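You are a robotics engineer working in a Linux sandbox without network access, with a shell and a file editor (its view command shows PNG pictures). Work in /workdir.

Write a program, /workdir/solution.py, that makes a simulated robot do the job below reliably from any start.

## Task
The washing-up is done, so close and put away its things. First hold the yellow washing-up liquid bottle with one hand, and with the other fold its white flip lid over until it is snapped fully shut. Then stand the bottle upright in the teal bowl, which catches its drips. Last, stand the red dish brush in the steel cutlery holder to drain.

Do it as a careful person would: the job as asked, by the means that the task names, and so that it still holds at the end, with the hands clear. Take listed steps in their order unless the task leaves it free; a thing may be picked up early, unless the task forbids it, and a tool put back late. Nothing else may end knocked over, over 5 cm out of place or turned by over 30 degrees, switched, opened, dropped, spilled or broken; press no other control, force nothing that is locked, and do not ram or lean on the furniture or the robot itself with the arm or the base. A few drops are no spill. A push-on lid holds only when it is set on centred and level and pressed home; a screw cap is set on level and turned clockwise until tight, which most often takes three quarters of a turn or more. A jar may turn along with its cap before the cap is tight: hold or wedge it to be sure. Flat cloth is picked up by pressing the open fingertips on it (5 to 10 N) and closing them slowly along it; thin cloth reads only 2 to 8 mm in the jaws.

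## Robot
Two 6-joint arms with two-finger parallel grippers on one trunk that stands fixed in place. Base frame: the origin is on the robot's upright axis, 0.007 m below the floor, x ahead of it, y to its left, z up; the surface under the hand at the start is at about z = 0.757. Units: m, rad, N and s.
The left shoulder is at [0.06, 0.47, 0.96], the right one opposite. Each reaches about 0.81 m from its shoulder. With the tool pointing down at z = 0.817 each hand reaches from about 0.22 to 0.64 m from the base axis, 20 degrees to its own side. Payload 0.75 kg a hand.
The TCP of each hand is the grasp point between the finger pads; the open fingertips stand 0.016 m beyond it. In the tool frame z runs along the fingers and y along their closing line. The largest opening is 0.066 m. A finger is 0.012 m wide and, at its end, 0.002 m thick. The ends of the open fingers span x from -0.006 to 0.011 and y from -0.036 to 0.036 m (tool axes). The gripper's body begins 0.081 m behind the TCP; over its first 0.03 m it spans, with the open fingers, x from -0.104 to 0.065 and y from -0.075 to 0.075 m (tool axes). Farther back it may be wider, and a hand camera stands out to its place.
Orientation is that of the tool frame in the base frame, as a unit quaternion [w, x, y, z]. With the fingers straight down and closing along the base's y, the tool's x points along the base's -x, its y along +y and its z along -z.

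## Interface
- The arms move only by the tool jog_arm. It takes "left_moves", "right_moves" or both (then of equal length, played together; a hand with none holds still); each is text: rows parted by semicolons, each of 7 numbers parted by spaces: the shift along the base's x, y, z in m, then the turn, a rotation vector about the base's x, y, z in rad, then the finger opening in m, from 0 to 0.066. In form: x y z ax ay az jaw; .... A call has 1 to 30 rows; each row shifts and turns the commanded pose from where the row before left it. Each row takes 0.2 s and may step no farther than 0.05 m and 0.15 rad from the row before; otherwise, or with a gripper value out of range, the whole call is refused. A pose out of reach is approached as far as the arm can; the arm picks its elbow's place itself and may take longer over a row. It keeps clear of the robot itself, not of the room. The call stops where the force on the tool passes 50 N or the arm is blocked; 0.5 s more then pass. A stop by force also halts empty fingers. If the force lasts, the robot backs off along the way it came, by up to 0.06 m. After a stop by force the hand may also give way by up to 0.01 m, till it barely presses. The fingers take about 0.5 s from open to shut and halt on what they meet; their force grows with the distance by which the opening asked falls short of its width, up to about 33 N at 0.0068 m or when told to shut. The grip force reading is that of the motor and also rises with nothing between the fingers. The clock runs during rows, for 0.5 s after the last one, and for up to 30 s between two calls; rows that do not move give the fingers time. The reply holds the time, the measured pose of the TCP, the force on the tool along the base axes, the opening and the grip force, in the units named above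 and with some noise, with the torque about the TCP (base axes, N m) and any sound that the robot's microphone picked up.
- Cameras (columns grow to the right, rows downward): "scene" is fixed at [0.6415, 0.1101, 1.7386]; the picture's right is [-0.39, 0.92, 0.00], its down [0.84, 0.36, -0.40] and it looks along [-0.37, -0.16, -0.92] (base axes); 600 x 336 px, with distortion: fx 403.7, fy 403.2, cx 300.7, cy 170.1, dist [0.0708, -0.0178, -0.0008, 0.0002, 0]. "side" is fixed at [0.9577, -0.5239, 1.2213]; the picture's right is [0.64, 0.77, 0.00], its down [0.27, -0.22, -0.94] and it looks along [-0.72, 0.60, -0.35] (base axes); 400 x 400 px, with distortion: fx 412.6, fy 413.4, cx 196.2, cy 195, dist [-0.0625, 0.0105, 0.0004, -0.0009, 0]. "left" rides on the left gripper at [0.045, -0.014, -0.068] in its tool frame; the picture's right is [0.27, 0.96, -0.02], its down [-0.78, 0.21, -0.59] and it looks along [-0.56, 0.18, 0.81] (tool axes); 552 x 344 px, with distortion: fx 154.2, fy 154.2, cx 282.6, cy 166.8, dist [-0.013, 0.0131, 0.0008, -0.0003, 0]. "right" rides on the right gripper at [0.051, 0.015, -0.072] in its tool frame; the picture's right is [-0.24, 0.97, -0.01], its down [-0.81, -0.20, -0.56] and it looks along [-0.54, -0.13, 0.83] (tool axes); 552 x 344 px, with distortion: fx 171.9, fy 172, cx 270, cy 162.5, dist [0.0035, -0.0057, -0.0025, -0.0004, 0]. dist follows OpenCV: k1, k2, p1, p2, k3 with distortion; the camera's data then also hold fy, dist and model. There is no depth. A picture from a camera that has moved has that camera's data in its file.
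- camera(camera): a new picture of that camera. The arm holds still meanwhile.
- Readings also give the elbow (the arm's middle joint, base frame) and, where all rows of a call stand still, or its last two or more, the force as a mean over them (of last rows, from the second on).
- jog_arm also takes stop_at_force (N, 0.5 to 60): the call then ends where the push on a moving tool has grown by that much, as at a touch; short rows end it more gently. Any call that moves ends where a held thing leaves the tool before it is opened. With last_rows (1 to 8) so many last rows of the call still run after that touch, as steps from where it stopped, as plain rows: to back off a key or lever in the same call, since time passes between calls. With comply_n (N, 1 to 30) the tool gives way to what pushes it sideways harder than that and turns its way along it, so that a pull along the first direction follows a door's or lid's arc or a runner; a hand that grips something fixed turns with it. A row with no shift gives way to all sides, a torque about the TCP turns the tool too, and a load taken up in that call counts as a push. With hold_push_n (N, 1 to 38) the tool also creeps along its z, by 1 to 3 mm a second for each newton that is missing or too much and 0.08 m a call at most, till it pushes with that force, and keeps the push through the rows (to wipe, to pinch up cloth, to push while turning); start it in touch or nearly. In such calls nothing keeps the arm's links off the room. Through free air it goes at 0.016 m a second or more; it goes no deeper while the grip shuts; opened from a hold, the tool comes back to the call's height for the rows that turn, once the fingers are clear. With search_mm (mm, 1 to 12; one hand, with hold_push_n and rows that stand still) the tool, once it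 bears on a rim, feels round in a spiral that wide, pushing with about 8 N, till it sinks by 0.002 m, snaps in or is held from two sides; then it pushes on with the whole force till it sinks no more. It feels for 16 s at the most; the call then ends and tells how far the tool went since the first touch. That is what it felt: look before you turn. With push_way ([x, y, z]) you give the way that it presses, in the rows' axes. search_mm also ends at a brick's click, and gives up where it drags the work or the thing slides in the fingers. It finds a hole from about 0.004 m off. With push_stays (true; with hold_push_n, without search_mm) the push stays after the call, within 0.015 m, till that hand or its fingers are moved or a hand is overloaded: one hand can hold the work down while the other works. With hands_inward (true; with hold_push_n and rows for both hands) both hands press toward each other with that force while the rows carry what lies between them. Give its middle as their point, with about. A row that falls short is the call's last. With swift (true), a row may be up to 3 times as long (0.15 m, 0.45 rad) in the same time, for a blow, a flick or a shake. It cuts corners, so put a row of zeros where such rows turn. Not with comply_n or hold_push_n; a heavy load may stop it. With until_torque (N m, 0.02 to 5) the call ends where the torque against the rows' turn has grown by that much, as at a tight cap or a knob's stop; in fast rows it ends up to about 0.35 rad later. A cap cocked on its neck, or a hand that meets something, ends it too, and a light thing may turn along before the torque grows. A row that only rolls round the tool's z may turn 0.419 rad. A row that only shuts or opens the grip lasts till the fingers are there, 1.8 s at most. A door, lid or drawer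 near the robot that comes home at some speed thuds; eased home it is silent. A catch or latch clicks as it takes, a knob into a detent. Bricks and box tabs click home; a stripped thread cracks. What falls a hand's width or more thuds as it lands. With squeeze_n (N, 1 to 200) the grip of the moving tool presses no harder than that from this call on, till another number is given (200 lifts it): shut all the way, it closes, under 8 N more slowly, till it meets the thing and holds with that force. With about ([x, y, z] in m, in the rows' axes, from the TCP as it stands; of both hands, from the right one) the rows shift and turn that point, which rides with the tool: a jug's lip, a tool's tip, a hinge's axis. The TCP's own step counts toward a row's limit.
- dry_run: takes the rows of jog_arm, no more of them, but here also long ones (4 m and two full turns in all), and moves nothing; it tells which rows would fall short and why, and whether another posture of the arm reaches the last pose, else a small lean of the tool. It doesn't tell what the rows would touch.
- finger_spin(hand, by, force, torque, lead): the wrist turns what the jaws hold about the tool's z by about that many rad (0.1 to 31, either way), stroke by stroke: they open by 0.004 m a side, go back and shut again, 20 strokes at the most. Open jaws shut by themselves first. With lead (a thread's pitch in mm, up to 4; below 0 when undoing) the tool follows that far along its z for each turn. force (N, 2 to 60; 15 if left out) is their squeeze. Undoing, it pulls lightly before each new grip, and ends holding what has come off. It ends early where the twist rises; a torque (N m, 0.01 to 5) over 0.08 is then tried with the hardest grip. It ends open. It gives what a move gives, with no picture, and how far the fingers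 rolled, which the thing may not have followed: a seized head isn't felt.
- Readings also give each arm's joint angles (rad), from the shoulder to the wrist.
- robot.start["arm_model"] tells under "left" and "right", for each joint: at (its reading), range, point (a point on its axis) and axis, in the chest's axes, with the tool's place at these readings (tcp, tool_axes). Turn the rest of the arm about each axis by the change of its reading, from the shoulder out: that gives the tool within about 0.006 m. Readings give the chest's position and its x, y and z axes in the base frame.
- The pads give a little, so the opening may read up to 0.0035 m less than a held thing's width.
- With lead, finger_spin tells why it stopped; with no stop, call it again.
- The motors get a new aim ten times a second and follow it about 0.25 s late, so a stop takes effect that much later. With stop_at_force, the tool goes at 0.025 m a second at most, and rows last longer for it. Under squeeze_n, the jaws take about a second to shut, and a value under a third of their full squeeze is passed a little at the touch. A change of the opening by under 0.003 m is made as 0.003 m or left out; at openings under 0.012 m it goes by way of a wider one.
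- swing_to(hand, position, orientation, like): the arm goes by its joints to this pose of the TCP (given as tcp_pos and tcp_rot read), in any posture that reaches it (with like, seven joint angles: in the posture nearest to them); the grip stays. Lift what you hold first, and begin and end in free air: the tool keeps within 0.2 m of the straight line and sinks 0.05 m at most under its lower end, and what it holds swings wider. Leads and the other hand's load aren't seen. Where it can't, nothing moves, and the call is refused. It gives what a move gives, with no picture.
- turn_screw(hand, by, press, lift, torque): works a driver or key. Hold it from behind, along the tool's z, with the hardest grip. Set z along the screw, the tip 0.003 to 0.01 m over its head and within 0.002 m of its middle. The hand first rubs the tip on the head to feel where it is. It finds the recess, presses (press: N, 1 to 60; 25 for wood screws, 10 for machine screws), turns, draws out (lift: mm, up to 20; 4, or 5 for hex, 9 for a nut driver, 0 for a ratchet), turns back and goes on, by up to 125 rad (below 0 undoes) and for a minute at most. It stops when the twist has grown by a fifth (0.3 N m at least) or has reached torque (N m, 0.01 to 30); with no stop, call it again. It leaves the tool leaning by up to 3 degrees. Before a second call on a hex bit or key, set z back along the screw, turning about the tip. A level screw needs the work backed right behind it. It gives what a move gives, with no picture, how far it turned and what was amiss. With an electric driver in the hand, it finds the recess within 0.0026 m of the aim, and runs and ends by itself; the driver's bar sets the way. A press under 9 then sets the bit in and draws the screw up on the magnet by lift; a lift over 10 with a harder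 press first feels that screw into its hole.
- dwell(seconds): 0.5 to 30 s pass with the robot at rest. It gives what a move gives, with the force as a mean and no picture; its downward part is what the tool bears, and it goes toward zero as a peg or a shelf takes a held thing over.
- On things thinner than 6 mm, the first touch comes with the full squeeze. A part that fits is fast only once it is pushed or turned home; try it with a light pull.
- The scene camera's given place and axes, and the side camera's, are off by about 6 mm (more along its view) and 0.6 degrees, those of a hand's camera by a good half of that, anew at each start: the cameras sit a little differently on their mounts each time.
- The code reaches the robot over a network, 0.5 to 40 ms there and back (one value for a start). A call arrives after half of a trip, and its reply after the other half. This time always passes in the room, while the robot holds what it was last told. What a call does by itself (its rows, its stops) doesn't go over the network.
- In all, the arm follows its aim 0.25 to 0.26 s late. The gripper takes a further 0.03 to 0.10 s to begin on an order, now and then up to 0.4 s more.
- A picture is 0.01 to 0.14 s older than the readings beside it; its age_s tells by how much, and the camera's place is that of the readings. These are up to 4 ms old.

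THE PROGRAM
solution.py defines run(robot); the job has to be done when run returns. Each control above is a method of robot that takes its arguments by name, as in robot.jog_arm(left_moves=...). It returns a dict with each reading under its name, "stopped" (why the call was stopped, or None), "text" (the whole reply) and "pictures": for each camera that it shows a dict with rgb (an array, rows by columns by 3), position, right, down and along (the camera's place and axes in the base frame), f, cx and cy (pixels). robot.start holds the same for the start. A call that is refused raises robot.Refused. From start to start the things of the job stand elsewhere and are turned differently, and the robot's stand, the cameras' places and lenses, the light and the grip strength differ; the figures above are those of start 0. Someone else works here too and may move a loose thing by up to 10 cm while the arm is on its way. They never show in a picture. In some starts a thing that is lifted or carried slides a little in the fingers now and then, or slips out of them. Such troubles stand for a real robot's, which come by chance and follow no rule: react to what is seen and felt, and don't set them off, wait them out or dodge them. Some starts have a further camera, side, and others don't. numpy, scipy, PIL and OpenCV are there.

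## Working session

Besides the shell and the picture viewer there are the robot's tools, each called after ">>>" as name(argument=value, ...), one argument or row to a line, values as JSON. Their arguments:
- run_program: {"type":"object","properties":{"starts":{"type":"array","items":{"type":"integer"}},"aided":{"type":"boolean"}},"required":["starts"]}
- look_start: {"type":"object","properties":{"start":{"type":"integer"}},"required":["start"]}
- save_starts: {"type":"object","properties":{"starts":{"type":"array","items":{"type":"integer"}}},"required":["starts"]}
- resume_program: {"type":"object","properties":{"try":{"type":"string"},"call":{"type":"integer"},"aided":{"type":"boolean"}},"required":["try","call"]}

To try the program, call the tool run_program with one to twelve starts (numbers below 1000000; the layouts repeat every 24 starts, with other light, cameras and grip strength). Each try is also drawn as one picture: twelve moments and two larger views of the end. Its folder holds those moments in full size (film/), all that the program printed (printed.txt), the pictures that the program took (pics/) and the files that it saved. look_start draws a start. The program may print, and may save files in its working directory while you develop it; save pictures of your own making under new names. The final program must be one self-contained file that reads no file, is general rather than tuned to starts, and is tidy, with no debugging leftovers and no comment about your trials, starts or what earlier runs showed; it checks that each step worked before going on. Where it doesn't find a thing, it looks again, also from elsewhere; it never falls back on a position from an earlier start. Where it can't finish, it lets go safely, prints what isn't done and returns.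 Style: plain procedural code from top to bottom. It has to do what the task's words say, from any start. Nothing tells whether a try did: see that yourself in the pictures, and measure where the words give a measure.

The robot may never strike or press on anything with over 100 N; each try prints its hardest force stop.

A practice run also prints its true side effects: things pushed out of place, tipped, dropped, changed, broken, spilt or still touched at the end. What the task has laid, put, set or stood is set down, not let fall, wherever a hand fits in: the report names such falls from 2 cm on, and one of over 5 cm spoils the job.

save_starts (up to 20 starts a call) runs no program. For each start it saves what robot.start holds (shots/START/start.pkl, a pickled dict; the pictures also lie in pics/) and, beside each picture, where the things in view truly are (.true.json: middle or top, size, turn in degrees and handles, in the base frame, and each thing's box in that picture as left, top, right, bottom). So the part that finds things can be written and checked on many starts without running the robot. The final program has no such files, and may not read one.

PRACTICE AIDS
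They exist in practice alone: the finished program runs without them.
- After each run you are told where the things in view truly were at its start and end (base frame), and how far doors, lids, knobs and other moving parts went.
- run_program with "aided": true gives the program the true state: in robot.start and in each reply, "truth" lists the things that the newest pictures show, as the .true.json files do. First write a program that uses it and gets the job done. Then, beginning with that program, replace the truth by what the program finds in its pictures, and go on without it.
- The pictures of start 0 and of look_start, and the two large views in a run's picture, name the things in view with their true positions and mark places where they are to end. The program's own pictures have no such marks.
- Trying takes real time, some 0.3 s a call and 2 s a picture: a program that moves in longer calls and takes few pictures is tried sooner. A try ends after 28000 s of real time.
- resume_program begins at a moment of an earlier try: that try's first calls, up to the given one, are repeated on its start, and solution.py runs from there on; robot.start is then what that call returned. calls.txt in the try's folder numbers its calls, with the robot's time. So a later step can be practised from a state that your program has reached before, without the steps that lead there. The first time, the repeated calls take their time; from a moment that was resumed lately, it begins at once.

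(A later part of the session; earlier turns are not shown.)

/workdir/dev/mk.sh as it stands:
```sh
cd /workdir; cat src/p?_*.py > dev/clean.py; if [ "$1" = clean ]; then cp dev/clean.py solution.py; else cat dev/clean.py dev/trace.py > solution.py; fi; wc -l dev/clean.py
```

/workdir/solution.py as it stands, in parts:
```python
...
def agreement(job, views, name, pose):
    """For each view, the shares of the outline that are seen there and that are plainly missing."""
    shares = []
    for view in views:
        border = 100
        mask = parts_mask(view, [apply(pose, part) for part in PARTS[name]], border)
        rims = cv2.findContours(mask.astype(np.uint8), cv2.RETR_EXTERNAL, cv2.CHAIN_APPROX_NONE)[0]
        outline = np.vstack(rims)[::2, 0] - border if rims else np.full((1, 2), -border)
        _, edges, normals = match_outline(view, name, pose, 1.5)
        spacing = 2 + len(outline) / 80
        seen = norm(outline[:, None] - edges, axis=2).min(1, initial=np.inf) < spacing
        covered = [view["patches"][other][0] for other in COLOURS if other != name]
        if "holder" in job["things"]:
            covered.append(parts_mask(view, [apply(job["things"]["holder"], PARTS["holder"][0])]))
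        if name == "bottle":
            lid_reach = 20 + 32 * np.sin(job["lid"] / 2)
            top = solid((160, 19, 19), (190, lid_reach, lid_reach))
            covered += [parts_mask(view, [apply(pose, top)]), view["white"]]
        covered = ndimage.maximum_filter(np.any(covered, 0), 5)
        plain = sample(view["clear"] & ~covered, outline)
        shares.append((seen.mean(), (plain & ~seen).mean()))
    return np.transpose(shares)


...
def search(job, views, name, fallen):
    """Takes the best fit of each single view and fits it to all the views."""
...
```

>>> run_program(
  starts=[2401,2402,2404,2408,2410,2411,2416,2417,2421,2422,2423,2434],
)

```text
start 2401: the program ran to its end; ended at 282 s after 189 calls; force stops 0; side effects: none; picture: runs/026_start2401/film.png
truly, at the start (base frame, m): washing-up liquid bottle middle [0.44, 0.004, 0.84], turned 132.0 degrees; flip lid middle [0.418, 0.03, 0.938], turned to 150.0 degrees (shut 0.0, open 150.0); bowl top [0.414, 0.249, 0.757], turned -64.0 degrees; dish brush middle [0.25, 0.018, 0.769], turned 87.0 degrees; spoon holder top [0.396, -0.11, 0.754], turned 7.0 degrees; steel spoon holder middle [0.396, -0.11, 0.807], turned 7.0 degrees; teal bowl middle [0.414, 0.249, 0.787], turned -64.0 degrees; flask cup middle [0.599, 0.322, 0.982], turned 161.0 degrees; vacuum flask middle [0.599, 0.322, 0.876], turned 161.0 degrees; steel wok turner middle [0.479, -0.373, 0.851], turned -166.0 degrees; big wash pot middle [0.386, -0.397, 0.813], turned -112.0 degrees
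truly, at the end (base frame, m): washing-up liquid bottle middle [0.412, 0.248, 0.847]; flip lid middle [0.413, 0.248, 0.942], turned to 0.0 degrees (shut 0.0, open 150.0); bowl top [0.414, 0.249, 0.757], turned -63.0 degrees; dish brush middle [0.377, -0.081, 0.874], turned -73.0 degrees; spoon holder top [0.396, -0.11, 0.754], turned 7.0 degrees; big wash pot middle [0.386, -0.397, 0.813], turned -112.0 degrees; teal bowl middle [0.414, 0.249, 0.787], turned -63.0 degrees; steel wok turner middle [0.479, -0.373, 0.851], turned -166.0 degrees; steel spoon holder middle [0.396, -0.11, 0.807], turned 7.0 degrees; flask cup middle [0.599, 0.322, 0.982], turned 161.0 degrees; vacuum flask middle [0.599, 0.322, 0.876], turned 161.0 degrees
truly, parts that move: flip lid turns from 0 (shut) to 150 (open) degrees: 150 at the start, -0 to 150 on the way, 0 at the end; blue tap lever turns from 0 (shut) to 90 (open) degrees: 0 at the start, 0 to 0 on the way, 0 at the end
Done: shut the lid; stand the bottle in the bowl; stand the brush in the holder

start 2402: the program ran to its end; ended at 233 s after 163 calls; force stops 0; side effects: none; picture: runs/026_start2402/film.png
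truly, at the start (base frame, m): washing-up liquid bottle middle [0.423, -0.001, 0.849], turned -159.0 degrees; flip lid middle [0.391, -0.013, 0.947], turned to 150.0 degrees (shut 0.0, open 150.0); bowl top [0.412, 0.154, 0.766], turned -8.0 degrees; dish brush middle [0.245, -0.019, 0.778], turned -90.0 degrees; spoon holder top [0.418, -0.176, 0.763], turned -32.0 degrees; teal bowl middle [0.412, 0.154, 0.796], turned -8.0 degrees; steel spoon holder middle [0.418, -0.176, 0.816], turned -32.0 degrees
truly, at the end (base frame, m): washing-up liquid bottle middle [0.41, 0.156, 0.856]; flip lid middle [0.41, 0.157, 0.951], turned to 0.0 degrees (shut 0.0, open 150.0); bowl top [0.413, 0.154, 0.766], turned -8.0 degrees; dish brush middle [0.396, -0.154, 0.871], turned -50.0 degrees; spoon holder top [0.419, -0.177, 0.763], turned -32.0 degrees; steel spoon holder middle [0.419, -0.177, 0.816], turned -32.0 degrees; steel wok turner middle [0.466, -0.47, 0.859], turned -152.0 degrees; teal bowl middle [0.413, 0.154, 0.796], turned -8.0 degrees; big wash pot middle [0.381, -0.517, 0.822], turned -98.0 degrees; blue tap lever middle [0.339, -0.644, 1.211], turned to 0.0 degrees (shut 0.0, open 90.0)
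truly, parts that move: flip lid turns from 0 (shut) to 150 (open) degrees: 150 at the start, -0 to 150 on the way, 0 at the end; blue tap lever turns from 0 (shut) to 90 (open) degrees: 0 at the start, 0 to 0 on the way, 0 at the end
Done: shut the lid; stand the bottle in the bowl; stand the brush in the holder

start 2404: the program ran to its end; ended at 235 s after 166 calls; force stops 0; side effects: none; picture: runs/026_start2404/film.png
truly, at the start (base frame, m): washing-up liquid bottle middle [0.476, -0.044, 0.833], turned -68.0 degrees; flip lid middle [0.488, -0.075, 0.933], turned to 145.4 degrees (shut 0.0, open 150.0); bowl top [0.378, 0.218, 0.75], turned -44.0 degrees; dish brush middle [0.275, -0.101, 0.763], turned -83.0 degrees; spoon holder top [0.405, -0.181, 0.747], turned -170.0 degrees; steel spoon holder middle [0.405, -0.181, 0.801], turned -170.0 degrees; teal bowl middle [0.378, 0.218, 0.78], turned -44.0 degrees; soap dispenser pump middle [0.589, -0.334, 0.901], slid to -0.0 (shut 0.0, open 0.013); soap dispenser middle [0.598, -0.33, 0.812], turned 26.0 degrees; big wash pot middle [0.4, -0.488, 0.806], turned -140.0 degrees; blue scouring sponge middle [0.614, -0.17, 0.753]; steel wok turner middle [0.494, -0.511, 0.844], turned 165.0 degrees
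truly, at the end (base frame, m): washing-up liquid bottle middle [0.384, 0.221, 0.84]; flip lid middle [0.383, 0.221, 0.935], turned to 0.0 degrees (shut 0.0, open 150.0); bowl top [0.378, 0.218, 0.75], turned -44.0 degrees; dish brush middle [0.429, -0.15, 0.867], turned -138.0 degrees; teal bowl middle [0.378, 0.218, 0.78], turned -44.0 degrees; steel spoon holder middle [0.405, -0.181, 0.801], turned -170.0 degrees; big wash pot middle [0.4, -0.488, 0.806], turned -140.0 degrees; steel wok turner middle [0.494, -0.511, 0.844], turned 165.0 degrees; soap dispenser pump middle [0.589, -0.334, 0.901], slid to -0.0 (shut 0.0, open 0.013)
truly, parts that move: flip lid turns from 0 (shut) to 150 (open) degrees: 145.4 at the start, -0 to 145.4 on the way, 0 at the end; soap dispenser pump slides from 0 (shut) to 13 (open) mm: -0 at the start, -0 to -0 on the way, -0 at the end; blue tap lever turns from 0 (shut) to 90 (open) degrees: 0 at the start, 0 to 0 on the way, 0 at the end
Done: shut the lid; stand the bottle in the bowl; stand the brush in the holder

start 2408: the program ran to its end; ended at 282 s after 196 calls; force stops 0; side effects: none; picture: runs/026_start2408/film.png
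truly, at the start (base frame, m): washing-up liquid bottle middle [0.414, 0.101, 0.845], turned -62.0 degrees; flip lid middle [0.43, 0.073, 0.946], turned to 140.5 degrees (shut 0.0, open 150.0); bowl top [0.337, 0.316, 0.762], turned -79.0 degrees; dish brush middle [0.247, 0.044, 0.774], turned -94.0 degrees; steel spoon holder middle [0.464, 0.003, 0.812], turned 4.0 degrees; teal bowl middle [0.337, 0.316, 0.792], turned -79.0 degrees
truly, at the end (base frame, m): washing-up liquid bottle middle [0.337, 0.32, 0.852]; flip lid middle [0.336, 0.321, 0.947], turned to 0.0 degrees (shut 0.0, open 150.0); dish brush middle [0.438, 0.021, 0.868], turned -51.0 degrees; teal bowl middle [0.337, 0.316, 0.792], turned -79.0 degrees; big wash pot middle [0.407, -0.483, 0.818], turned -124.0 degrees; steel wok turner middle [0.503, -0.48, 0.855], turned -179.0 degrees
truly, parts that move: flip lid turns from 0 (shut) to 150 (open) degrees: 140.5 at the start, 0 to 140.5 on the way, 0 at the end; blue tap lever turns from 0 (shut) to 90 (open) degrees: 0 at the start, 0 to 0 on the way, 0 at the end
Done: shut the lid; stand the bottle in the bowl; stand the brush in the holder

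start 2410: the program ran to its end; ended at 296 s after 188 calls; force stops 0; side effects: none; picture: runs/026_start2410/film.png
truly, at the start (base frame, m): washing-up liquid bottle middle [0.453, -0.105, 0.842], turned 75.0 degrees; flip lid middle [0.461, -0.072, 0.941], turned to 150.0 degrees (shut 0.0, open 150.0); bowl top [0.474, 0.14, 0.759], turned -86.0 degrees; dish brush middle [0.231, -0.103, 0.772], turned -83.0 degrees; spoon holder top [0.429, -0.212, 0.756], turned 22.0 degrees; steel spoon holder middle [0.429, -0.212, 0.81], turned 22.0 degrees; teal bowl middle [0.474, 0.14, 0.79], turned -86.0 degrees; steel wok turner middle [0.506, -0.508, 0.853], turned -158.0 degrees; tumbler middle [0.588, -0.378, 0.798], turned 136.0 degrees; blue scouring sponge middle [0.614, -0.252, 0.762]; big wash pot middle [0.417, -0.545, 0.816], turned -104.0 degrees; small white bowl middle [0.77, -0.19, 0.928], turned 13.0 degrees
truly, at the end (base frame, m): washing-up liquid bottle middle [0.476, 0.141, 0.85]; flip lid middle [0.476, 0.141, 0.945], turned to 0.0 degrees (shut 0.0, open 150.0); bowl top [0.474, 0.14, 0.759], turned -86.0 degrees; dish brush middle [0.438, -0.181, 0.865], turned -101.0 degrees; steel spoon holder middle [0.429, -0.212, 0.81], turned 22.0 degrees; steel wok turner middle [0.506, -0.508, 0.853], turned -158.0 degrees; big wash pot middle [0.417, -0.545, 0.816], turned -104.0 degrees; teal bowl middle [0.474, 0.14, 0.79], turned -86.0 degrees; tumbler middle [0.588, -0.378, 0.798], turned 136.0 degrees
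truly, parts that move: flip lid turns from 0 (shut) to 150 (open) degrees: 150 at the start, 0 to 150 on the way, 0 at the end; blue tap lever turns from 0 (shut) to 90 (open) degrees: 0 at the start, 0 to 0 on the way, 0 at the end
Done: shut the lid; stand the bottle in the bowl; stand the brush in the holder

start 2411: the program ran to its end; ended at 312 s after 200 calls; force stops 0; side effects: none; picture: runs/026_start2411/film.png
truly, at the start (base frame, m): washing-up liquid bottle middle [0.447, 0.063, 0.838], turned 42.0 degrees; flip lid middle [0.471, 0.084, 0.939], turned to 139.9 degrees (shut 0.0, open 150.0); bowl top [0.332, 0.255, 0.755], turned 99.0 degrees; dish brush middle [0.383, -0.105, 0.768], turned -178.0 degrees; spoon holder top [0.418, -0.207, 0.752], turned 116.0 degrees; teal bowl middle [0.332, 0.255, 0.785], turned 99.0 degrees; steel spoon holder middle [0.418, -0.207, 0.806], turned 116.0 degrees; soap dispenser pump middle [0.587, -0.35, 0.906], slid to -0.0 (shut 0.0, open 0.013)
truly, at the end (base frame, m): washing-up liquid bottle middle [0.333, 0.253, 0.845]; flip lid middle [0.333, 0.252, 0.94], turned to 0.0 degrees (shut 0.0, open 150.0); bowl top [0.332, 0.255, 0.755], turned 98.0 degrees; dish brush middle [0.385, -0.197, 0.862], turned -42.0 degrees; spoon holder top [0.417, -0.207, 0.752], turned 116.0 degrees; teal bowl middle [0.332, 0.255, 0.785], turned 98.0 degrees; steel spoon holder middle [0.417, -0.207, 0.806], turned 116.0 degrees; soap dispenser pump middle [0.587, -0.35, 0.906], slid to -0.0 (shut 0.0, open 0.013); big wash pot middle [0.458, -0.531, 0.811], turned -122.0 degrees; steel wok turner middle [0.554, -0.524, 0.849], turned -177.0 degrees; soap dispenser middle [0.597,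 -0.351, 0.817], turned -4.0 degrees
truly, parts that move: flip lid turns from 0 (shut) to 150 (open) degrees: 139.9 at the start, -0 to 139.9 on the way, 0 at the end; soap dispenser pump slides from 0 (shut) to 13 (open) mm: -0 at the start, -0 to -0 on the way, -0 at the end; blue tap lever turns from 0 (shut) to 90 (open) degrees: 0 at the start, 0 to 0 on the way, 0 at the end
Done: shut the lid; stand the bottle in the bowl; stand the brush in the holder

start 2416: the program ran to its end; ended at 236 s after 169 calls; force stops 0; side effects: none; picture: runs/026_start2416/film.png
truly, at the start (base frame, m): washing-up liquid bottle middle [0.429, -0.046, 0.848], turned -129.0 degrees; flip lid middle [0.408, -0.072, 0.948], turned to 147.0 degrees (shut 0.0, open 150.0); bowl top [0.441, 0.29, 0.765], turned 12.0 degrees; dish brush middle [0.334, -0.199, 0.778], turned 89.0 degrees; spoon holder top [0.441, -0.191, 0.762], turned 131.0 degrees; steel spoon holder middle [0.441, -0.191, 0.816], turned 131.0 degrees; teal bowl middle [0.441, 0.29, 0.796], turned 12.0 degrees
truly, at the end (base frame, m): washing-up liquid bottle middle [0.441, 0.289, 0.856]; flip lid middle [0.442, 0.289, 0.951], turned to 0.0 degrees (shut 0.0, open 150.0); bowl top [0.441, 0.29, 0.765], turned 12.0 degrees; dish brush middle [0.451, -0.155, 0.882], turned -115.0 degrees; spoon holder top [0.441, -0.191, 0.762], turned 131.0 degrees; steel spoon holder middle [0.441, -0.191, 0.816], turned 131.0 degrees; teal bowl middle [0.441, 0.29, 0.796], turned 12.0 degrees; big wash pot middle [0.434, -0.602, 0.822], turned -124.0 degrees
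truly, parts that move: flip lid turns from 0 (shut) to 150 (open) degrees: 147 at the start, -0 to 147 on the way, 0 at the end
Done: shut the lid; stand the bottle in the bowl; stand the brush in the holder

start 2417: the program ran to its end; ended at 232 s after 160 calls; force stops 0; side effects: none; picture: runs/026_start2417/film.png
truly, at the start (base frame, m): washing-up liquid bottle middle [0.361, -0.126, 0.837], turned 108.0 degrees; flip lid middle [0.35, -0.094, 0.936], turned to 150.0 degrees (shut 0.0, open 150.0); bowl top [0.35, 0.15, 0.754], turned 180.0 degrees; dish brush middle [0.285, -0.159, 0.767], turned 94.0 degrees; spoon holder top [0.381, -0.269, 0.751], turned -84.0 degrees; steel wok turner middle [0.46, -0.472, 0.848], turned -145.0 degrees; steel spoon holder middle [0.381, -0.269, 0.805], turned -84.0 degrees; teal bowl middle [0.35, 0.15, 0.784], turned 180.0 degrees; big wash pot middle [0.382, -0.528, 0.81], turned -90.0 degrees; blue tap lever middle [0.279, -0.665, 1.199], turned to 0.0 degrees (shut 0.0, open 90.0); blue scouring sponge middle [0.582, -0.246, 0.757]; small white bowl middle [0.741, -0.193, 0.923], turned 10.0 degrees; blue bowl middle [0.8, -0.299, 0.944], turned -16.0 degrees; mint green pan middle [0.728, -0.186, 0.885], turned 151.0 degrees
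truly, at the end (base frame, m): washing-up liquid bottle middle [0.353, 0.153, 0.844]; flip lid middle [0.354, 0.152, 0.939], turned to 0.0 degrees (shut 0.0, open 150.0); bowl top [0.35, 0.15, 0.754], turned 180.0 degrees; dish brush middle [0.414, -0.25, 0.87], turned -165.0 degrees; spoon holder top [0.381, -0.269, 0.751], turned -84.0 degrees; steel spoon holder middle [0.381, -0.269, 0.805], turned -84.0 degrees; steel wok turner middle [0.46, -0.472, 0.848], turned -145.0 degrees; blue tap lever middle [0.279, -0.665, 1.199], turned to 0.0 degrees (shut 0.0, open 90.0); big wash pot middle [0.382, -0.528, 0.81], turned -90.0 degrees; teal bowl middle [0.35, 0.15, 0.784], turned 180.0 degrees
truly, parts that move: flip lid turns from 0 (shut) to 150 (open) degrees: 150 at the start, 0 to 150 on the way, 0 at the end; blue tap lever turns from 0 (shut) to 90 (open) degrees: 0 at the start, 0 to 0 on the way, 0 at the end
Done: shut the lid; stand the bottle in the bowl; stand the brush in the holder

start 2421: the program ran to its end; ended at 287 s after 186 calls; force stops 0; side effects: none; picture: runs/026_start2421/film.png
truly, at the start (base frame, m): washing-up liquid bottle middle [0.449, -0.025, 0.832], turned -11.0 degrees; flip lid middle [0.482, -0.031, 0.93], turned to 150.0 degrees (shut 0.0, open 150.0); bowl top [0.262, 0.167, 0.749], turned -83.0 degrees; dish brush middle [0.276, -0.165, 0.762], turned -76.0 degrees; spoon holder top [0.442, -0.256, 0.746], turned 84.0 degrees; steel spoon holder middle [0.442, -0.256, 0.799], turned 84.0 degrees; teal bowl middle [0.262, 0.167, 0.779], turned -83.0 degrees; steel wok turner middle [0.49, -0.465, 0.843], turned -134.0 degrees; blue scouring sponge middle [0.602, -0.242, 0.751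]; big wash pot middle [0.423, -0.535, 0.805], turned -80.0 degrees; small white bowl middle [0.756, -0.176, 0.918], turned 14.0 degrees
truly, at the end (base frame, m): washing-up liquid bottle middle [0.261, 0.168, 0.839]; flip lid middle [0.261, 0.169, 0.934], turned to 0.0 degrees (shut 0.0, open 150.0); bowl top [0.262, 0.167, 0.749], turned -83.0 degrees; dish brush middle [0.468, -0.226, 0.866], turned -142.0 degrees; teal bowl middle [0.262, 0.167, 0.779], turned -83.0 degrees; steel spoon holder middle [0.443, -0.256, 0.799], turned 84.0 degrees; steel wok turner middle [0.49, -0.465, 0.843], turned -134.0 degrees; big wash pot middle [0.423, -0.535, 0.805], turned -80.0 degrees
truly, parts that move: flip lid turns from 0 (shut) to 150 (open) degrees: 150 at the start, -0 to 150 on the way, 0 at the end; blue tap lever turns from 0 (shut) to 90 (open) degrees: 0 at the start, 0 to 0 on the way, 0 at the end
Done: shut the lid; stand the bottle in the bowl; stand the brush in the holder

start 2422: the program ran to its end; ended at 235 s after 169 calls; force stops 0; side effects: none; picture: runs/026_start2422/film.png
truly, at the start (base frame, m): washing-up liquid bottle middle [0.414, -0.142, 0.833], turned 116.0 degrees; flip lid middle [0.4, -0.111, 0.931], turned to 150.0 degrees (shut 0.0, open 150.0); bowl top [0.385, 0.214, 0.75], turned 20.0 degrees; dish brush middle [0.295, -0.204, 0.762], turned 96.0 degrees; spoon holder top [0.436, -0.266, 0.747], turned 2.0 degrees; steel spoon holder middle [0.436, -0.266, 0.8], turned 2.0 degrees; teal bowl middle [0.385, 0.214, 0.78], turned 20.0 degrees; steel wok turner middle [0.456, -0.464, 0.844], turned -146.0 degrees
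truly, at the end (base frame, m): washing-up liquid bottle middle [0.386, 0.221, 0.84]; flip lid middle [0.386, 0.221, 0.935], turned to 0.0 degrees (shut 0.0, open 150.0); bowl top [0.385, 0.214, 0.75], turned 20.0 degrees; dish brush middle [0.45, -0.228, 0.867], turned -113.0 degrees; spoon holder top [0.436, -0.266, 0.747], turned 2.0 degrees; steel wok turner middle [0.456, -0.464, 0.844], turned -146.0 degrees; steel spoon holder middle [0.436, -0.266, 0.8], turned 2.0 degrees; big wash pot middle [0.377, -0.519, 0.806], turned -92.0 degrees; teal bowl middle [0.385, 0.214, 0.78], turned 20.0 degrees
truly, parts that move: flip lid turns from 0 (shut) to 150 (open) degrees: 150 at the start, -0 to 150 on the way, 0 at the end; blue tap lever turns from 0 (shut) to 90 (open) degrees: 0 at the start, 0 to 0 on the way, 0 at the end
Done: shut the lid; stand the bottle in the bowl; stand the brush in the holder

start 2423: the program ran to its end; ended at 286 s after 189 calls; force stops 0; side effects: none; picture: runs/026_start2423/film.png
truly, at the start (base frame, m): washing-up liquid bottle middle [0.385, -0.212, 0.849], turned 37.0 degrees; flip lid middle [0.411, -0.192, 0.949], turned to 143.9 degrees (shut 0.0, open 150.0); bowl top [0.453, 0.13, 0.766], turned -82.0 degrees; dish brush middle [0.272, -0.176, 0.779], turned 84.0 degrees; spoon holder top [0.518, -0.241, 0.763], turned -83.0 degrees; blue tap lever middle [0.338, -0.66, 1.211], turned to 0.0 degrees (shut 0.0, open 90.0); steel spoon holder middle [0.518, -0.241, 0.816], turned -83.0 degrees; big wash pot middle [0.405, -0.541, 0.822], turned -142.0 degrees; steel wok turner middle [0.497, -0.567, 0.86], turned 163.0 degrees; soap dispenser pump middle [0.653, 0.2, 0.917],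 slid to -0.0 (shut 0.0, open 0.013); tumbler middle [0.611, -0.435, 0.805], turned 30.0 degrees; teal bowl middle [0.453, 0.13, 0.796], turned -82.0 degrees
truly, at the end (base frame, m): washing-up liquid bottle middle [0.452, 0.129, 0.856]; flip lid middle [0.452, 0.129, 0.951], turned to 0.0 degrees (shut 0.0, open 150.0); dish brush middle [0.501, -0.215, 0.871], turned -53.0 degrees; spoon holder top [0.518, -0.242, 0.763], turned -83.0 degrees; blue tap lever middle [0.338, -0.66, 1.211], turned to 0.0 degrees (shut 0.0, open 90.0); big wash pot middle [0.405, -0.541, 0.822], turned -142.0 degrees; steel spoon holder middle [0.518, -0.242, 0.816], turned -83.0 degrees; steel wok turner middle [0.497, -0.567, 0.86], turned 163.0 degrees; teal bowl middle [0.453, 0.13, 0.796], turned -82.0 degrees
truly, parts that move: flip lid turns from 0 (shut) to 150 (open) degrees: 143.9 at the start, -0 to 143.9 on the way, 0 at the end; blue tap lever turns from 0 (shut) to 90 (open) degrees: 0 at the start, 0 to 0 on the way, 0 at the end; soap dispenser pump slides from 0 (shut) to 13 (open) mm: -0 at the start, -0 to -0 on the way, -0 at the end
Done: shut the lid; stand the bottle in the bowl; stand the brush in the holder

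start 2434: the program ran to its end; ended at 295 s after 191 calls; force stops 0; side effects: none; picture: runs/026_start2434/film.png
truly, at the start (base frame, m): washing-up liquid bottle middle [0.453, -0.105, 0.842], turned 75.0 degrees; flip lid middle [0.461, -0.072, 0.941], turned to 150.0 degrees (shut 0.0, open 150.0); bowl top [0.474, 0.14, 0.759], turned -86.0 degrees; dish brush middle [0.231, -0.103, 0.772], turned -83.0 degrees; spoon holder top [0.429, -0.212, 0.756], turned 22.0 degrees; steel spoon holder middle [0.429, -0.212, 0.81], turned 22.0 degrees; teal bowl middle [0.474, 0.14, 0.79], turned -86.0 degrees; steel wok turner middle [0.506, -0.508, 0.853], turned -158.0 degrees; tumbler middle [0.588, -0.378, 0.798], turned 136.0 degrees; blue scouring sponge middle [0.614, -0.252, 0.762]; big wash pot middle [0.417, -0.545, 0.816], turned -104.0 degrees; small white bowl middle [0.77, -0.19, 0.928], turned 13.0 degrees
truly, at the end (base frame, m): washing-up liquid bottle middle [0.474, 0.139, 0.85]; flip lid middle [0.474, 0.138, 0.945], turned to 0.0 degrees (shut 0.0, open 150.0); dish brush middle [0.442, -0.174, 0.876], turned -113.0 degrees; spoon holder top [0.432, -0.212, 0.756], turned 22.0 degrees; steel spoon holder middle [0.432, -0.212, 0.81], turned 22.0 degrees; steel wok turner middle [0.506, -0.508, 0.853], turned -158.0 degrees; big wash pot middle [0.417, -0.545, 0.816], turned -104.0 degrees; blue tap lever middle [0.336, -0.688, 1.205], turned to 0.0 degrees (shut 0.0, open 90.0); teal bowl middle [0.474, 0.14, 0.79], turned -86.0 degrees; tumbler middle [0.588, -0.378, 0.798], turned 136.0 degrees
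truly, parts that move: flip lid turns from 0 (shut) to 150 (open) degrees: 150 at the start, 0 to 150 on the way, 0 at the end; blue tap lever turns from 0 (shut) to 90 (open) degrees: 0 at the start, 0 to 0 on the way, 0 at the end
Done: shut the lid; stand the bottle in the bowl; stand the brush in the holder
```

```bash
cd /workdir; cp -r src src_bak026; sh dev/mk.sh clean; python3 - <<'E'
import ast,re
s=open('/workdir/solution.py').read(); t=ast.parse(s)
names=[n.name for n in t.body if isinstance(n,ast.FunctionDef)]+[x.id for n in t.body if isinstance(n,ast.Assign) for g in n.targets for x in ast.walk(g) if isinstance(x,ast.Name)]
print('unused',[n for n in names if len(re.findall(r'\b'+n+r'\b',s))<2],'dupes',[n for n in names if names.count(n)>1])
for f in ast.walk(t):
    if isinstance(f,ast.FunctionDef):
        used={x.id for x in ast.walk(f) if isinstance(x,ast.Name) and isinstance(x.ctx,ast.Load)}
        st={x.id for x in ast.walk(f) if isinstance(x,ast.Name) and isinstance(x.ctx,ast.Store)}|{a.arg for a in f.args.args}
        if st-used-{'_'}: print(f.name,st-used-{'_'})
print('long',[i+1 for i,l in enumerate(s.split('\n')) if len(l)>100])
print([l.strip() for l in s.split('\n') if re.search(r'truth|open\(|pickle|print\(|trial|earlier|sleep',l)])
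E
```

```text
1371 dev/clean.py
unused [] dupes []
agreement {'normals'}
long []
['print("Done:", "; ".join(STEPS.values()))', 'print("Trouble:", trouble)', 'print("Not done:", "; ".join(STEPS[step] for step in open_steps(job)) or "the last check")']
```

```bash
cd /workdir; sed -i 's/_, edges, normals = match_outline(view, name, pose, 1.5)/_, edges, _ = match_outline(view, name, pose, 1.5)/' src/p3_*.py; sh dev/mk.sh clean; python3 -c "import solution; print('ok')"; grep -c "development trace" solution.py
```

```text
1371 dev/clean.py
ok
0
```

>>> run_program(
  starts=[48000,48003,48005,48006,48007,48009,48012,48013,48014,48015,48018,48019],
)

```text
start 48000: the program ran to its end; ended at 295 s after 195 calls; force stops 0; side effects: none; picture: runs/027_start48000/film.png
truly, at the start (base frame, m): washing-up liquid bottle middle [0.406, -0.101, 0.847], turned -9.0 degrees; flip lid middle [0.439, -0.106, 0.947], turned to 144.8 degrees (shut 0.0, open 150.0); bowl top [0.485, 0.163, 0.764], turned 56.0 degrees; dish brush middle [0.284, -0.151, 0.777], turned 84.0 degrees; spoon holder top [0.433, -0.244, 0.761], turned 35.0 degrees; flask cup middle [0.578, -0.399, 0.989], turned -92.0 degrees; steel spoon holder middle [0.433, -0.244, 0.815], turned 35.0 degrees; teal bowl middle [0.485, 0.163, 0.795], turned 56.0 degrees; vacuum flask middle [0.578, -0.399, 0.884], turned -92.0 degrees; steel wok turner middle [0.479, -0.503, 0.858], turned 170.0 degrees; big wash pot middle [0.383, -0.488, 0.82], turned -135.0 degrees
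truly, at the end (base frame, m): washing-up liquid bottle middle [0.487, 0.166, 0.854]; flip lid middle [0.487, 0.167, 0.95], turned to 0.0 degrees (shut 0.0, open 150.0); dish brush middle [0.434, -0.212, 0.871], turned -98.0 degrees; spoon holder top [0.433, -0.245, 0.761], turned 35.0 degrees; steel spoon holder middle [0.433, -0.245, 0.815], turned 35.0 degrees; big wash pot middle [0.383, -0.488, 0.82], turned -135.0 degrees; flask cup middle [0.578, -0.399, 0.989], turned -92.0 degrees; steel wok turner middle [0.479, -0.503, 0.858], turned 170.0 degrees; vacuum flask middle [0.578, -0.399, 0.884], turned -92.0 degrees; teal bowl middle [0.485, 0.163, 0.795], turned 56.0 degrees
truly, parts that move: flip lid turns from 0 (shut) to 150 (open) degrees: 144.8 at the start, -0 to 144.8 on the way, 0 at the end; soap dispenser pump slides from 0 (shut) to 13 (open) mm: -0 at the start, -0 to -0 on the way, -0 at the end; blue tap lever turns from 0 (shut) to 90 (open) degrees: 0 at the start, 0 to 0 on the way, 0 at the end
Done: shut the lid; stand the bottle in the bowl; stand the brush in the holder

start 48003: the program ran to its end; ended at 226 s after 164 calls; force stops 0; side effects: none; picture: runs/027_start48003/film.png
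truly, at the start (base frame, m): washing-up liquid bottle middle [0.459, -0.002, 0.836], turned -123.0 degrees; flip lid middle [0.441, -0.031, 0.935], turned to 150.0 degrees (shut 0.0, open 150.0); bowl top [0.529, 0.246, 0.753], turned -138.0 degrees; dish brush middle [0.327, -0.003, 0.766], turned 102.0 degrees; spoon holder top [0.457, -0.167, 0.75], turned -179.0 degrees; steel spoon holder middle [0.457, -0.167, 0.804], turned -179.0 degrees; teal bowl middle [0.529, 0.246, 0.783], turned -138.0 degrees; steel wok turner middle [0.469, -0.409, 0.847], turned -134.0 degrees
truly, at the end (base frame, m): washing-up liquid bottle middle [0.532, 0.246, 0.843]; flip lid middle [0.532, 0.247, 0.938], turned to 0.0 degrees (shut 0.0, open 150.0); dish brush middle [0.444, -0.138, 0.858], turned -66.0 degrees; spoon holder top [0.457, -0.168, 0.75], turned -179.0 degrees; steel wok turner middle [0.469, -0.409, 0.847], turned -134.0 degrees; blue tap lever middle [0.343, -0.642, 1.198], turned to 0.0 degrees (shut 0.0, open 90.0); big wash pot middle [0.403, -0.479, 0.809], turned -80.0 degrees; steel spoon holder middle [0.457, -0.168, 0.804], turned -179.0 degrees; teal bowl middle [0.529, 0.245, 0.783], turned -138.0 degrees
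truly, parts that move: flip lid turns from 0 (shut) to 150 (open) degrees: 150 at the start, 0 to 150 on the way, 0 at the end; blue tap lever turns from 0 (shut) to 90 (open) degrees: 0 at the start, 0 to 0 on the way, 0 at the end
Done: shut the lid; stand the bottle in the bowl; stand the brush in the holder

start 48005: the program ran to its end; ended at 260 s after 190 calls; force stops 0; side effects: none; picture: runs/027_start48005/film.png
truly, at the start (base frame, m): washing-up liquid bottle middle [0.436, -0.006, 0.842], turned 153.0 degrees; flip lid middle [0.406, 0.009, 0.941], turned to 150.0 degrees (shut 0.0, open 150.0); bowl top [0.389, 0.165, 0.759], turned -149.0 degrees; dish brush middle [0.317, -0.169, 0.772], turned 80.0 degrees; spoon holder top [0.551, -0.167, 0.756], turned -10.0 degrees; teal bowl middle [0.389, 0.165, 0.79], turned -149.0 degrees; steel spoon holder middle [0.551, -0.167, 0.81], turned -10.0 degrees
truly, at the end (base frame, m): washing-up liquid bottle middle [0.394, 0.168, 0.849]; flip lid middle [0.395, 0.168, 0.945], turned to 0.0 degrees (shut 0.0, open 150.0); bowl top [0.389, 0.165, 0.759], turned -149.0 degrees; dish brush middle [0.524, -0.185, 0.865], turned 31.0 degrees; spoon holder top [0.551, -0.168, 0.756], turned -10.0 degrees; teal bowl middle [0.389, 0.165, 0.79], turned -149.0 degrees; big wash pot middle [0.497, -0.43, 0.815], turned -90.0 degrees; steel wok turner middle [0.575, -0.373, 0.853], turned -144.0 degrees; steel spoon holder middle [0.551, -0.168, 0.81], turned -10.0 degrees
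truly, parts that move: flip lid turns from 0 (shut) to 150 (open) degrees: 150 at the start, 0 to 150 on the way, 0 at the end; blue tap lever turns from 0 (shut) to 90 (open) degrees: 0 at the start, 0 to 0 on the way, 0 at the end
Done: shut the lid; stand the bottle in the bowl; stand the brush in the holder

start 48006: the program ran to its end; ended at 363 s after 247 calls; force stops 0; side effects: none; picture: runs/027_start48006/film.png
truly, at the start (base frame, m): washing-up liquid bottle middle [0.493, -0.17, 0.837], turned 150.0 degrees; flip lid middle [0.464, -0.153, 0.936], turned to 150.0 degrees (shut 0.0, open 150.0); bowl top [0.418, -0.008, 0.754], turned 90.0 degrees; dish brush middle [0.29, -0.092, 0.767], turned 85.0 degrees; spoon holder top [0.416, -0.333, 0.751], turned 41.0 degrees; teal bowl middle [0.418, -0.008, 0.785], turned 90.0 degrees; flask cup middle [0.596, -0.458, 0.979], turned 33.0 degrees; steel spoon holder middle [0.416, -0.333, 0.805], turned 41.0 degrees; vacuum flask middle [0.596, -0.458, 0.874], turned 33.0 degrees
truly, at the end (base frame, m): washing-up liquid bottle middle [0.414, -0.008, 0.844]; flip lid middle [0.414, -0.009, 0.94], turned to 0.0 degrees (shut 0.0, open 150.0); dish brush middle [0.437, -0.3, 0.871], turned -128.0 degrees; spoon holder top [0.416, -0.334, 0.751], turned 41.0 degrees; steel spoon holder middle [0.416, -0.334, 0.805], turned 41.0 degrees; big wash pot middle [0.375, -0.556, 0.81], turned -143.0 degrees; steel wok turner middle [0.467, -0.583, 0.848], turned 163.0 degrees; flask cup middle [0.596, -0.458, 0.979], turned 33.0 degrees; vacuum flask middle [0.596, -0.458, 0.874], turned 33.0 degrees
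truly, parts that move: flip lid turns from 0 (shut) to 150 (open) degrees: 150 at the start, -0 to 150 on the way, 0 at the end; blue tap lever turns from 0 (shut) to 90 (open) degrees: 0 at the start, 0 to 0 on the way, 0 at the end
Trouble: the arm stopped: stopped in row 8 (right hand): the held thing left the tool; the commanded pose is now the measured one
Done: shut the lid; stand the bottle in the bowl; stand the brush in the holder

start 48007: the program ran to its end; ended at 258 s after 184 calls; force stops 0; side effects: none; picture: runs/027_start48007/film.png
truly, at the start (base frame, m): washing-up liquid bottle middle [0.442, -0.026, 0.843], turned -133.0 degrees; flip lid middle [0.419, -0.051, 0.942], turned to 150.0 degrees (shut 0.0, open 150.0); bowl top [0.406, 0.213, 0.76], turned 72.0 degrees; dish brush middle [0.305, -0.04, 0.773], turned -84.0 degrees; spoon holder top [0.462, -0.223, 0.757], turned -4.0 degrees; teal bowl middle [0.406, 0.213, 0.79], turned 72.0 degrees; steel spoon holder middle [0.462, -0.223, 0.811], turned -4.0 degrees; flask cup middle [0.614, -0.306, 0.985], turned 19.0 degrees; vacuum flask middle [0.614, -0.306, 0.88], turned 19.0 degrees
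truly, at the end (base frame, m): washing-up liquid bottle middle [0.413, 0.216, 0.85]; flip lid middle [0.413, 0.217, 0.945], turned to 0.0 degrees (shut 0.0, open 150.0); bowl top [0.406, 0.213, 0.76], turned 72.0 degrees; dish brush middle [0.442, -0.197, 0.865], turned -50.0 degrees; spoon holder top [0.462, -0.223, 0.757], turned -4.0 degrees; blue tap lever middle [0.394, -0.605, 1.205], turned to 0.0 degrees (shut 0.0, open 90.0); teal bowl middle [0.406, 0.213, 0.79], turned 72.0 degrees; steel spoon holder middle [0.462, -0.223, 0.811], turned -4.0 degrees; big wash pot middle [0.474, -0.462, 0.816], turned -121.0 degrees; flask cup middle [0.614, -0.306, 0.985], turned 19.0 degrees; steel wok turner middle [0.571, -0.454, 0.854], turned -176.0 degrees; vacuum flask middle [0.614, -0.306, 0.88], turned 19.0 degrees
truly, parts that move: flip lid turns from 0 (shut) to 150 (open) degrees: 150 at the start, -0 to 150 on the way, 0 at the end; blue tap lever turns from 0 (shut) to 90 (open) degrees: 0 at the start, 0 to 0 on the way, 0 at the end
Done: shut the lid; stand the bottle in the bowl; stand the brush in the holder

start 48009: the program ran to its end; ended at 374 s after 273 calls; force stops 0; side effects: none; picture: runs/027_start48009/film.png
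truly, at the start (base frame, m): washing-up liquid bottle middle [0.486, 0.078, 0.84], turned -82.0 degrees; flip lid middle [0.491, 0.044, 0.939], turned to 150.0 degrees (shut 0.0, open 150.0); bowl top [0.495, 0.263, 0.757], turned 71.0 degrees; dish brush middle [0.319, -0.076, 0.77], turned 38.0 degrees; spoon holder top [0.508, -0.15, 0.754], turned -62.0 degrees; teal bowl middle [0.495, 0.263, 0.787], turned 71.0 degrees; steel spoon holder middle [0.508, -0.15, 0.808], turned -62.0 degrees
truly, at the end (base frame, m): washing-up liquid bottle middle [0.495, 0.264, 0.847]; flip lid middle [0.495, 0.265, 0.942], turned to 0.0 degrees (shut 0.0, open 150.0); bowl top [0.495, 0.263, 0.757], turned 71.0 degrees; dish brush middle [0.494, -0.181, 0.864], turned 72.0 degrees; spoon holder top [0.507, -0.15, 0.754], turned -62.0 degrees; big wash pot middle [0.428, -0.495, 0.813], turned -121.0 degrees; steel wok turner middle [0.524, -0.485, 0.851], turned -175.0 degrees; teal bowl middle [0.495, 0.263, 0.787], turned 71.0 degrees; soap dispenser pump middle [0.633, -0.324, 0.908], slid to -0.0 (shut 0.0, open 0.013); steel spoon holder middle [0.507, -0.15, 0.808], turned -62.0 degrees
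truly, parts that move: flip lid turns from 0 (shut) to 150 (open) degrees: 150 at the start, 0 to 150 on the way, 0 at the end; blue tap lever turns from 0 (shut) to 90 (open) degrees: 0 at the start, 0 to 0 on the way, 0 at the end; soap dispenser pump slides from 0 (shut) to 13 (open) mm: -0 at the start, -0 to -0 on the way, -0 at the end
Trouble: the arm stopped: stopped in row 9 (left hand): the held thing left the tool; the commanded pose is now the measured one
Trouble: it found no way there; nothing moved
Trouble: the arm stopped: stopped in row 6 (right hand): the held thing left the tool; the commanded pose is now the measured one
Done: shut the lid; stand the bottle in the bowl; stand the brush in the holder

start 48012: the program ran to its end; ended at 619 s after 447 calls; force stops 0; side effects: none; picture: runs/027_start48012/film.png
truly, at the start (base frame, m): washing-up liquid bottle middle [0.49, 0.015, 0.837], turned -156.0 degrees; flip lid middle [0.46, 0.002, 0.938], turned to 140.6 degrees (shut 0.0, open 150.0); bowl top [0.673, 0.133, 0.754], turned -159.0 degrees; dish brush middle [0.37, -0.12, 0.767], turned -93.0 degrees; spoon holder top [0.548, -0.178, 0.751], turned 44.0 degrees; steel spoon holder middle [0.548, -0.178, 0.805], turned 44.0 degrees
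truly, at the end (base frame, m): washing-up liquid bottle middle [0.675, 0.148, 0.844]; flip lid middle [0.675, 0.148, 0.939], turned to 0.0 degrees (shut 0.0, open 150.0); dish brush middle [0.516, -0.17, 0.859], turned -18.0 degrees; spoon holder top [0.547, -0.178, 0.751], turned 44.0 degrees; blue tap lever middle [0.426, -0.642, 1.199], turned to 0.0 degrees (shut 0.0, open 90.0); big wash pot middle [0.527, -0.481, 0.81], turned -149.0 degrees; steel spoon holder middle [0.547, -0.178, 0.805], turned 44.0 degrees; steel wok turner middle [0.617, -0.518, 0.848], turned 157.0 degrees
truly, parts that move: flip lid turns from 0 (shut) to 150 (open) degrees: 140.6 at the start, -0 to 140.6 on the way, 0 at the end; blue tap lever turns from 0 (shut) to 90 (open) degrees: 0 at the start, 0 to 0 on the way, 0 at the end
Trouble: there is no free way for the bottle
Trouble: there is no free way for the bottle
Trouble: there is no free way for the bottle
Trouble: there is no free way for the bottle
Done: shut the lid; stand the bottle in the bowl; stand the brush in the holder

start 48013: the program ran to its end; ended at 227 s after 166 calls; force stops 0; side effects: none; picture: runs/027_start48013/film.png
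truly, at the start (base frame, m): washing-up liquid bottle middle [0.394, 0.148, 0.841], turned 168.0 degrees; flip lid middle [0.361, 0.154, 0.94], turned to 150.0 degrees (shut 0.0, open 150.0); bowl top [0.346, 0.301, 0.758], turned 117.0 degrees; dish brush middle [0.266, -0.073, 0.771], turned 99.0 degrees; spoon holder top [0.431, -0.094, 0.755], turned -164.0 degrees; flask cup middle [0.441, 0.545, 0.983], turned 56.0 degrees; white soap tub middle [0.474, -0.786, 1.077], turned 24.0 degrees; teal bowl middle [0.346, 0.301, 0.789], turned 117.0 degrees; steel wok turner middle [0.522, -0.359, 0.852], turned -123.0 degrees; big wash pot middle [0.471, -0.441, 0.814], turned -68.0 degrees; vacuum flask middle [0.441, 0.545, 0.878], turned 56.0 degrees
truly, at the end (base frame, m): washing-up liquid bottle middle [0.348, 0.295, 0.848]; flip lid middle [0.349, 0.295, 0.944], turned to 0.0 degrees (shut 0.0, open 150.0); bowl top [0.346, 0.301, 0.758], turned 117.0 degrees; dish brush middle [0.422, -0.132, 0.875], turned 90.0 degrees; spoon holder top [0.431, -0.094, 0.755], turned -164.0 degrees; teal bowl middle [0.346, 0.301, 0.789], turned 117.0 degrees; flask cup middle [0.441, 0.545, 0.983], turned 56.0 degrees; steel wok turner middle [0.522, -0.359, 0.852], turned -123.0 degrees; big wash pot middle [0.471, -0.441, 0.814], turned -68.0 degrees; steel spoon holder middle [0.431, -0.094, 0.809], turned -164.0 degrees; vacuum flask middle [0.441, 0.545, 0.878], turned 56.0 degrees
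truly, parts that move: flip lid turns from 0 (shut) to 150 (open) degrees: 150 at the start, -0 to 150 on the way, 0 at the end; blue tap lever turns from 0 (shut) to 90 (open) degrees: 0 at the start, 0 to 0 on the way, 0 at the end
Done: shut the lid; stand the bottle in the bowl; stand the brush in the holder

start 48014: the program ran to its end; ended at 229 s after 163 calls; force stops 0; side effects: none; picture: runs/027_start48014/film.png
truly, at the start (base frame, m): washing-up liquid bottle middle [0.478, -0.069, 0.843], turned -42.0 degrees; flip lid middle [0.503, -0.092, 0.942], turned to 150.0 degrees (shut 0.0, open 150.0); bowl top [0.544, 0.139, 0.76], turned 153.0 degrees; dish brush middle [0.314, -0.196, 0.773], turned 93.0 degrees; spoon holder top [0.515, -0.298, 0.757], turned 134.0 degrees; steel spoon holder middle [0.515, -0.298, 0.811], turned 134.0 degrees; steel wok turner middle [0.546, -0.514, 0.854], turned -154.0 degrees; big wash pot middle [0.46, -0.557, 0.816], turned -99.0 degrees; teal bowl middle [0.544, 0.139, 0.791], turned 153.0 degrees; blue scouring sponge middle [0.654, -0.226, 0.763]
truly, at the end (base frame, m): washing-up liquid bottle middle [0.545, 0.14, 0.85]; flip lid middle [0.544, 0.141, 0.946], turned to 0.0 degrees (shut 0.0, open 150.0); dish brush middle [0.512, -0.266, 0.866], turned -90.0 degrees; spoon holder top [0.515, -0.298, 0.757], turned 134.0 degrees; steel spoon holder middle [0.515, -0.298, 0.811], turned 134.0 degrees; steel wok turner middle [0.546, -0.514, 0.854], turned -154.0 degrees; big wash pot middle [0.46, -0.557, 0.816], turned -99.0 degrees
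truly, parts that move: flip lid turns from 0 (shut) to 150 (open) degrees: 150 at the start, -0 to 150 on the way, 0 at the end
Done: shut the lid; stand the bottle in the bowl; stand the brush in the holder

start 48015: the program ran to its end; ended at 223 s after 163 calls; force stops 0; side effects: none; picture: runs/027_start48015/film.png
truly, at the start (base frame, m): washing-up liquid bottle middle [0.483, 0.035, 0.845], turned 133.0 degrees; flip lid middle [0.459, 0.06, 0.943], turned to 150.0 degrees (shut 0.0, open 150.0); bowl top [0.364, 0.153, 0.762], turned -21.0 degrees; dish brush middle [0.306, -0.04, 0.774], turned 52.0 degrees; spoon holder top [0.38, -0.239, 0.759], turned 127.0 degrees; teal bowl middle [0.364, 0.153, 0.792], turned -21.0 degrees; steel spoon holder middle [0.38, -0.239, 0.812], turned 127.0 degrees
truly, at the end (base frame, m): washing-up liquid bottle middle [0.365, 0.153, 0.852]; flip lid middle [0.365, 0.153, 0.947], turned to 0.0 degrees (shut 0.0, open 150.0); bowl top [0.364, 0.153, 0.762], turned -21.0 degrees; dish brush middle [0.356, -0.268, 0.879], turned 65.0 degrees; spoon holder top [0.38, -0.239, 0.759], turned 127.0 degrees; steel spoon holder middle [0.38, -0.239, 0.812], turned 127.0 degrees; teal bowl middle [0.364, 0.153, 0.792], turned -21.0 degrees; soap dispenser pump middle [0.59, -0.385, 0.913], slid to -0.0 (shut 0.0, open 0.013); big wash pot middle [0.458, -0.579, 0.818], turned -111.0 degrees; steel wok turner middle [0.551, -0.554, 0.856], turned -166.0 degrees; soap dispenser middle [0.582, -0.379, 0.823], turned 144.0 degrees
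truly, parts that move: flip lid turns from 0 (shut) to 150 (open) degrees: 150 at the start, 0 to 150 on the way, 0 at the end; soap dispenser pump slides from 0 (shut) to 13 (open) mm: -0 at the start, -0 to -0 on the way, -0 at the end; blue tap lever turns from 0 (shut) to 90 (open) degrees: 0 at the start, 0 to 0 on the way, 0 at the end
Done: shut the lid; stand the bottle in the bowl; stand the brush in the holder

start 48018: the program ran to its end; ended at 228 s after 165 calls; force stops 0; side effects: none; picture: runs/027_start48018/film.png
truly, at the start (base frame, m): washing-up liquid bottle middle [0.472, -0.142, 0.85], turned -132.0 degrees; flip lid middle [0.451, -0.166, 0.952], turned to 138.5 degrees (shut 0.0, open 150.0); bowl top [0.579, 0.004, 0.767], turned -68.0 degrees; dish brush middle [0.315, -0.334, 0.779], turned 85.0 degrees; spoon holder top [0.475, -0.405, 0.764], turned -29.0 degrees; teal bowl middle [0.579, 0.004, 0.797], turned -68.0 degrees; steel spoon holder middle [0.475, -0.405, 0.817], turned -29.0 degrees
truly, at the end (base frame, m): washing-up liquid bottle middle [0.57, 0.006, 0.857]; flip lid middle [0.57, 0.007, 0.952], turned to 0.0 degrees (shut 0.0, open 150.0); dish brush middle [0.491, -0.37, 0.884], turned -126.0 degrees; spoon holder top [0.475, -0.405, 0.764], turned -29.0 degrees; steel spoon holder middle [0.475, -0.405, 0.817], turned -29.0 degrees; flask cup middle [0.638, -0.532, 0.992], turned -1.0 degrees; big wash pot middle [0.392, -0.683, 0.823], turned -150.0 degrees; steel wok turner middle [0.48, -0.722, 0.861], turned 155.0 degrees; vacuum flask middle [0.638, -0.532, 0.886], turned -1.0 degrees
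truly, parts that move: flip lid turns from 0 (shut) to 150 (open) degrees: 138.5 at the start, 0 to 138.5 on the way, 0 at the end; soap dispenser pump slides from 0 (shut) to 13 (open) mm: -0 at the start, -0 to -0 on the way, -0 at the end
Done: shut the lid; stand the bottle in the bowl; stand the brush in the holder

start 48019: the program ran to its end; ended at 303 s after 204 calls; force stops 0; side effects: none; picture: runs/027_start48019/film.png
truly, at the start (base frame, m): washing-up liquid bottle middle [0.505, 0.019, 0.839], turned 6.0 degrees; flip lid middle [0.539, 0.023, 0.938], turned to 150.0 degrees (shut 0.0, open 150.0); bowl top [0.348, 0.178, 0.756], turned -129.0 degrees; dish brush middle [0.314, -0.181, 0.769], turned 101.0 degrees; spoon holder top [0.462, -0.178, 0.753], turned -171.0 degrees; teal bowl middle [0.348, 0.178, 0.787], turned -129.0 degrees; steel spoon holder middle [0.462, -0.178, 0.807], turned -171.0 degrees
truly, at the end (base frame, m): washing-up liquid bottle middle [0.344, 0.173, 0.846]; flip lid middle [0.345, 0.172, 0.942], turned to 0.0 degrees (shut 0.0, open 150.0); bowl top [0.348, 0.178, 0.756], turned -129.0 degrees; dish brush middle [0.452, -0.148, 0.862], turned -71.0 degrees; spoon holder top [0.462, -0.178, 0.753], turned -171.0 degrees; teal bowl middle [0.348, 0.178, 0.787], turned -129.0 degrees; steel spoon holder middle [0.462, -0.178, 0.807], turned -171.0 degrees; big wash pot middle [0.48, -0.509, 0.812], turned -96.0 degrees; steel wok turner middle [0.564, -0.461, 0.85], turned -151.0 degrees
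truly, parts that move: flip lid turns from 0 (shut) to 150 (open) degrees: 150 at the start, 0 to 150 on the way, 0 at the end; blue tap lever turns from 0 (shut) to 90 (open) degrees: 0 at the start, 0 to 0 on the way, 0 at the end
Done: shut the lid; stand the bottle in the bowl; stand the brush in the holder
```

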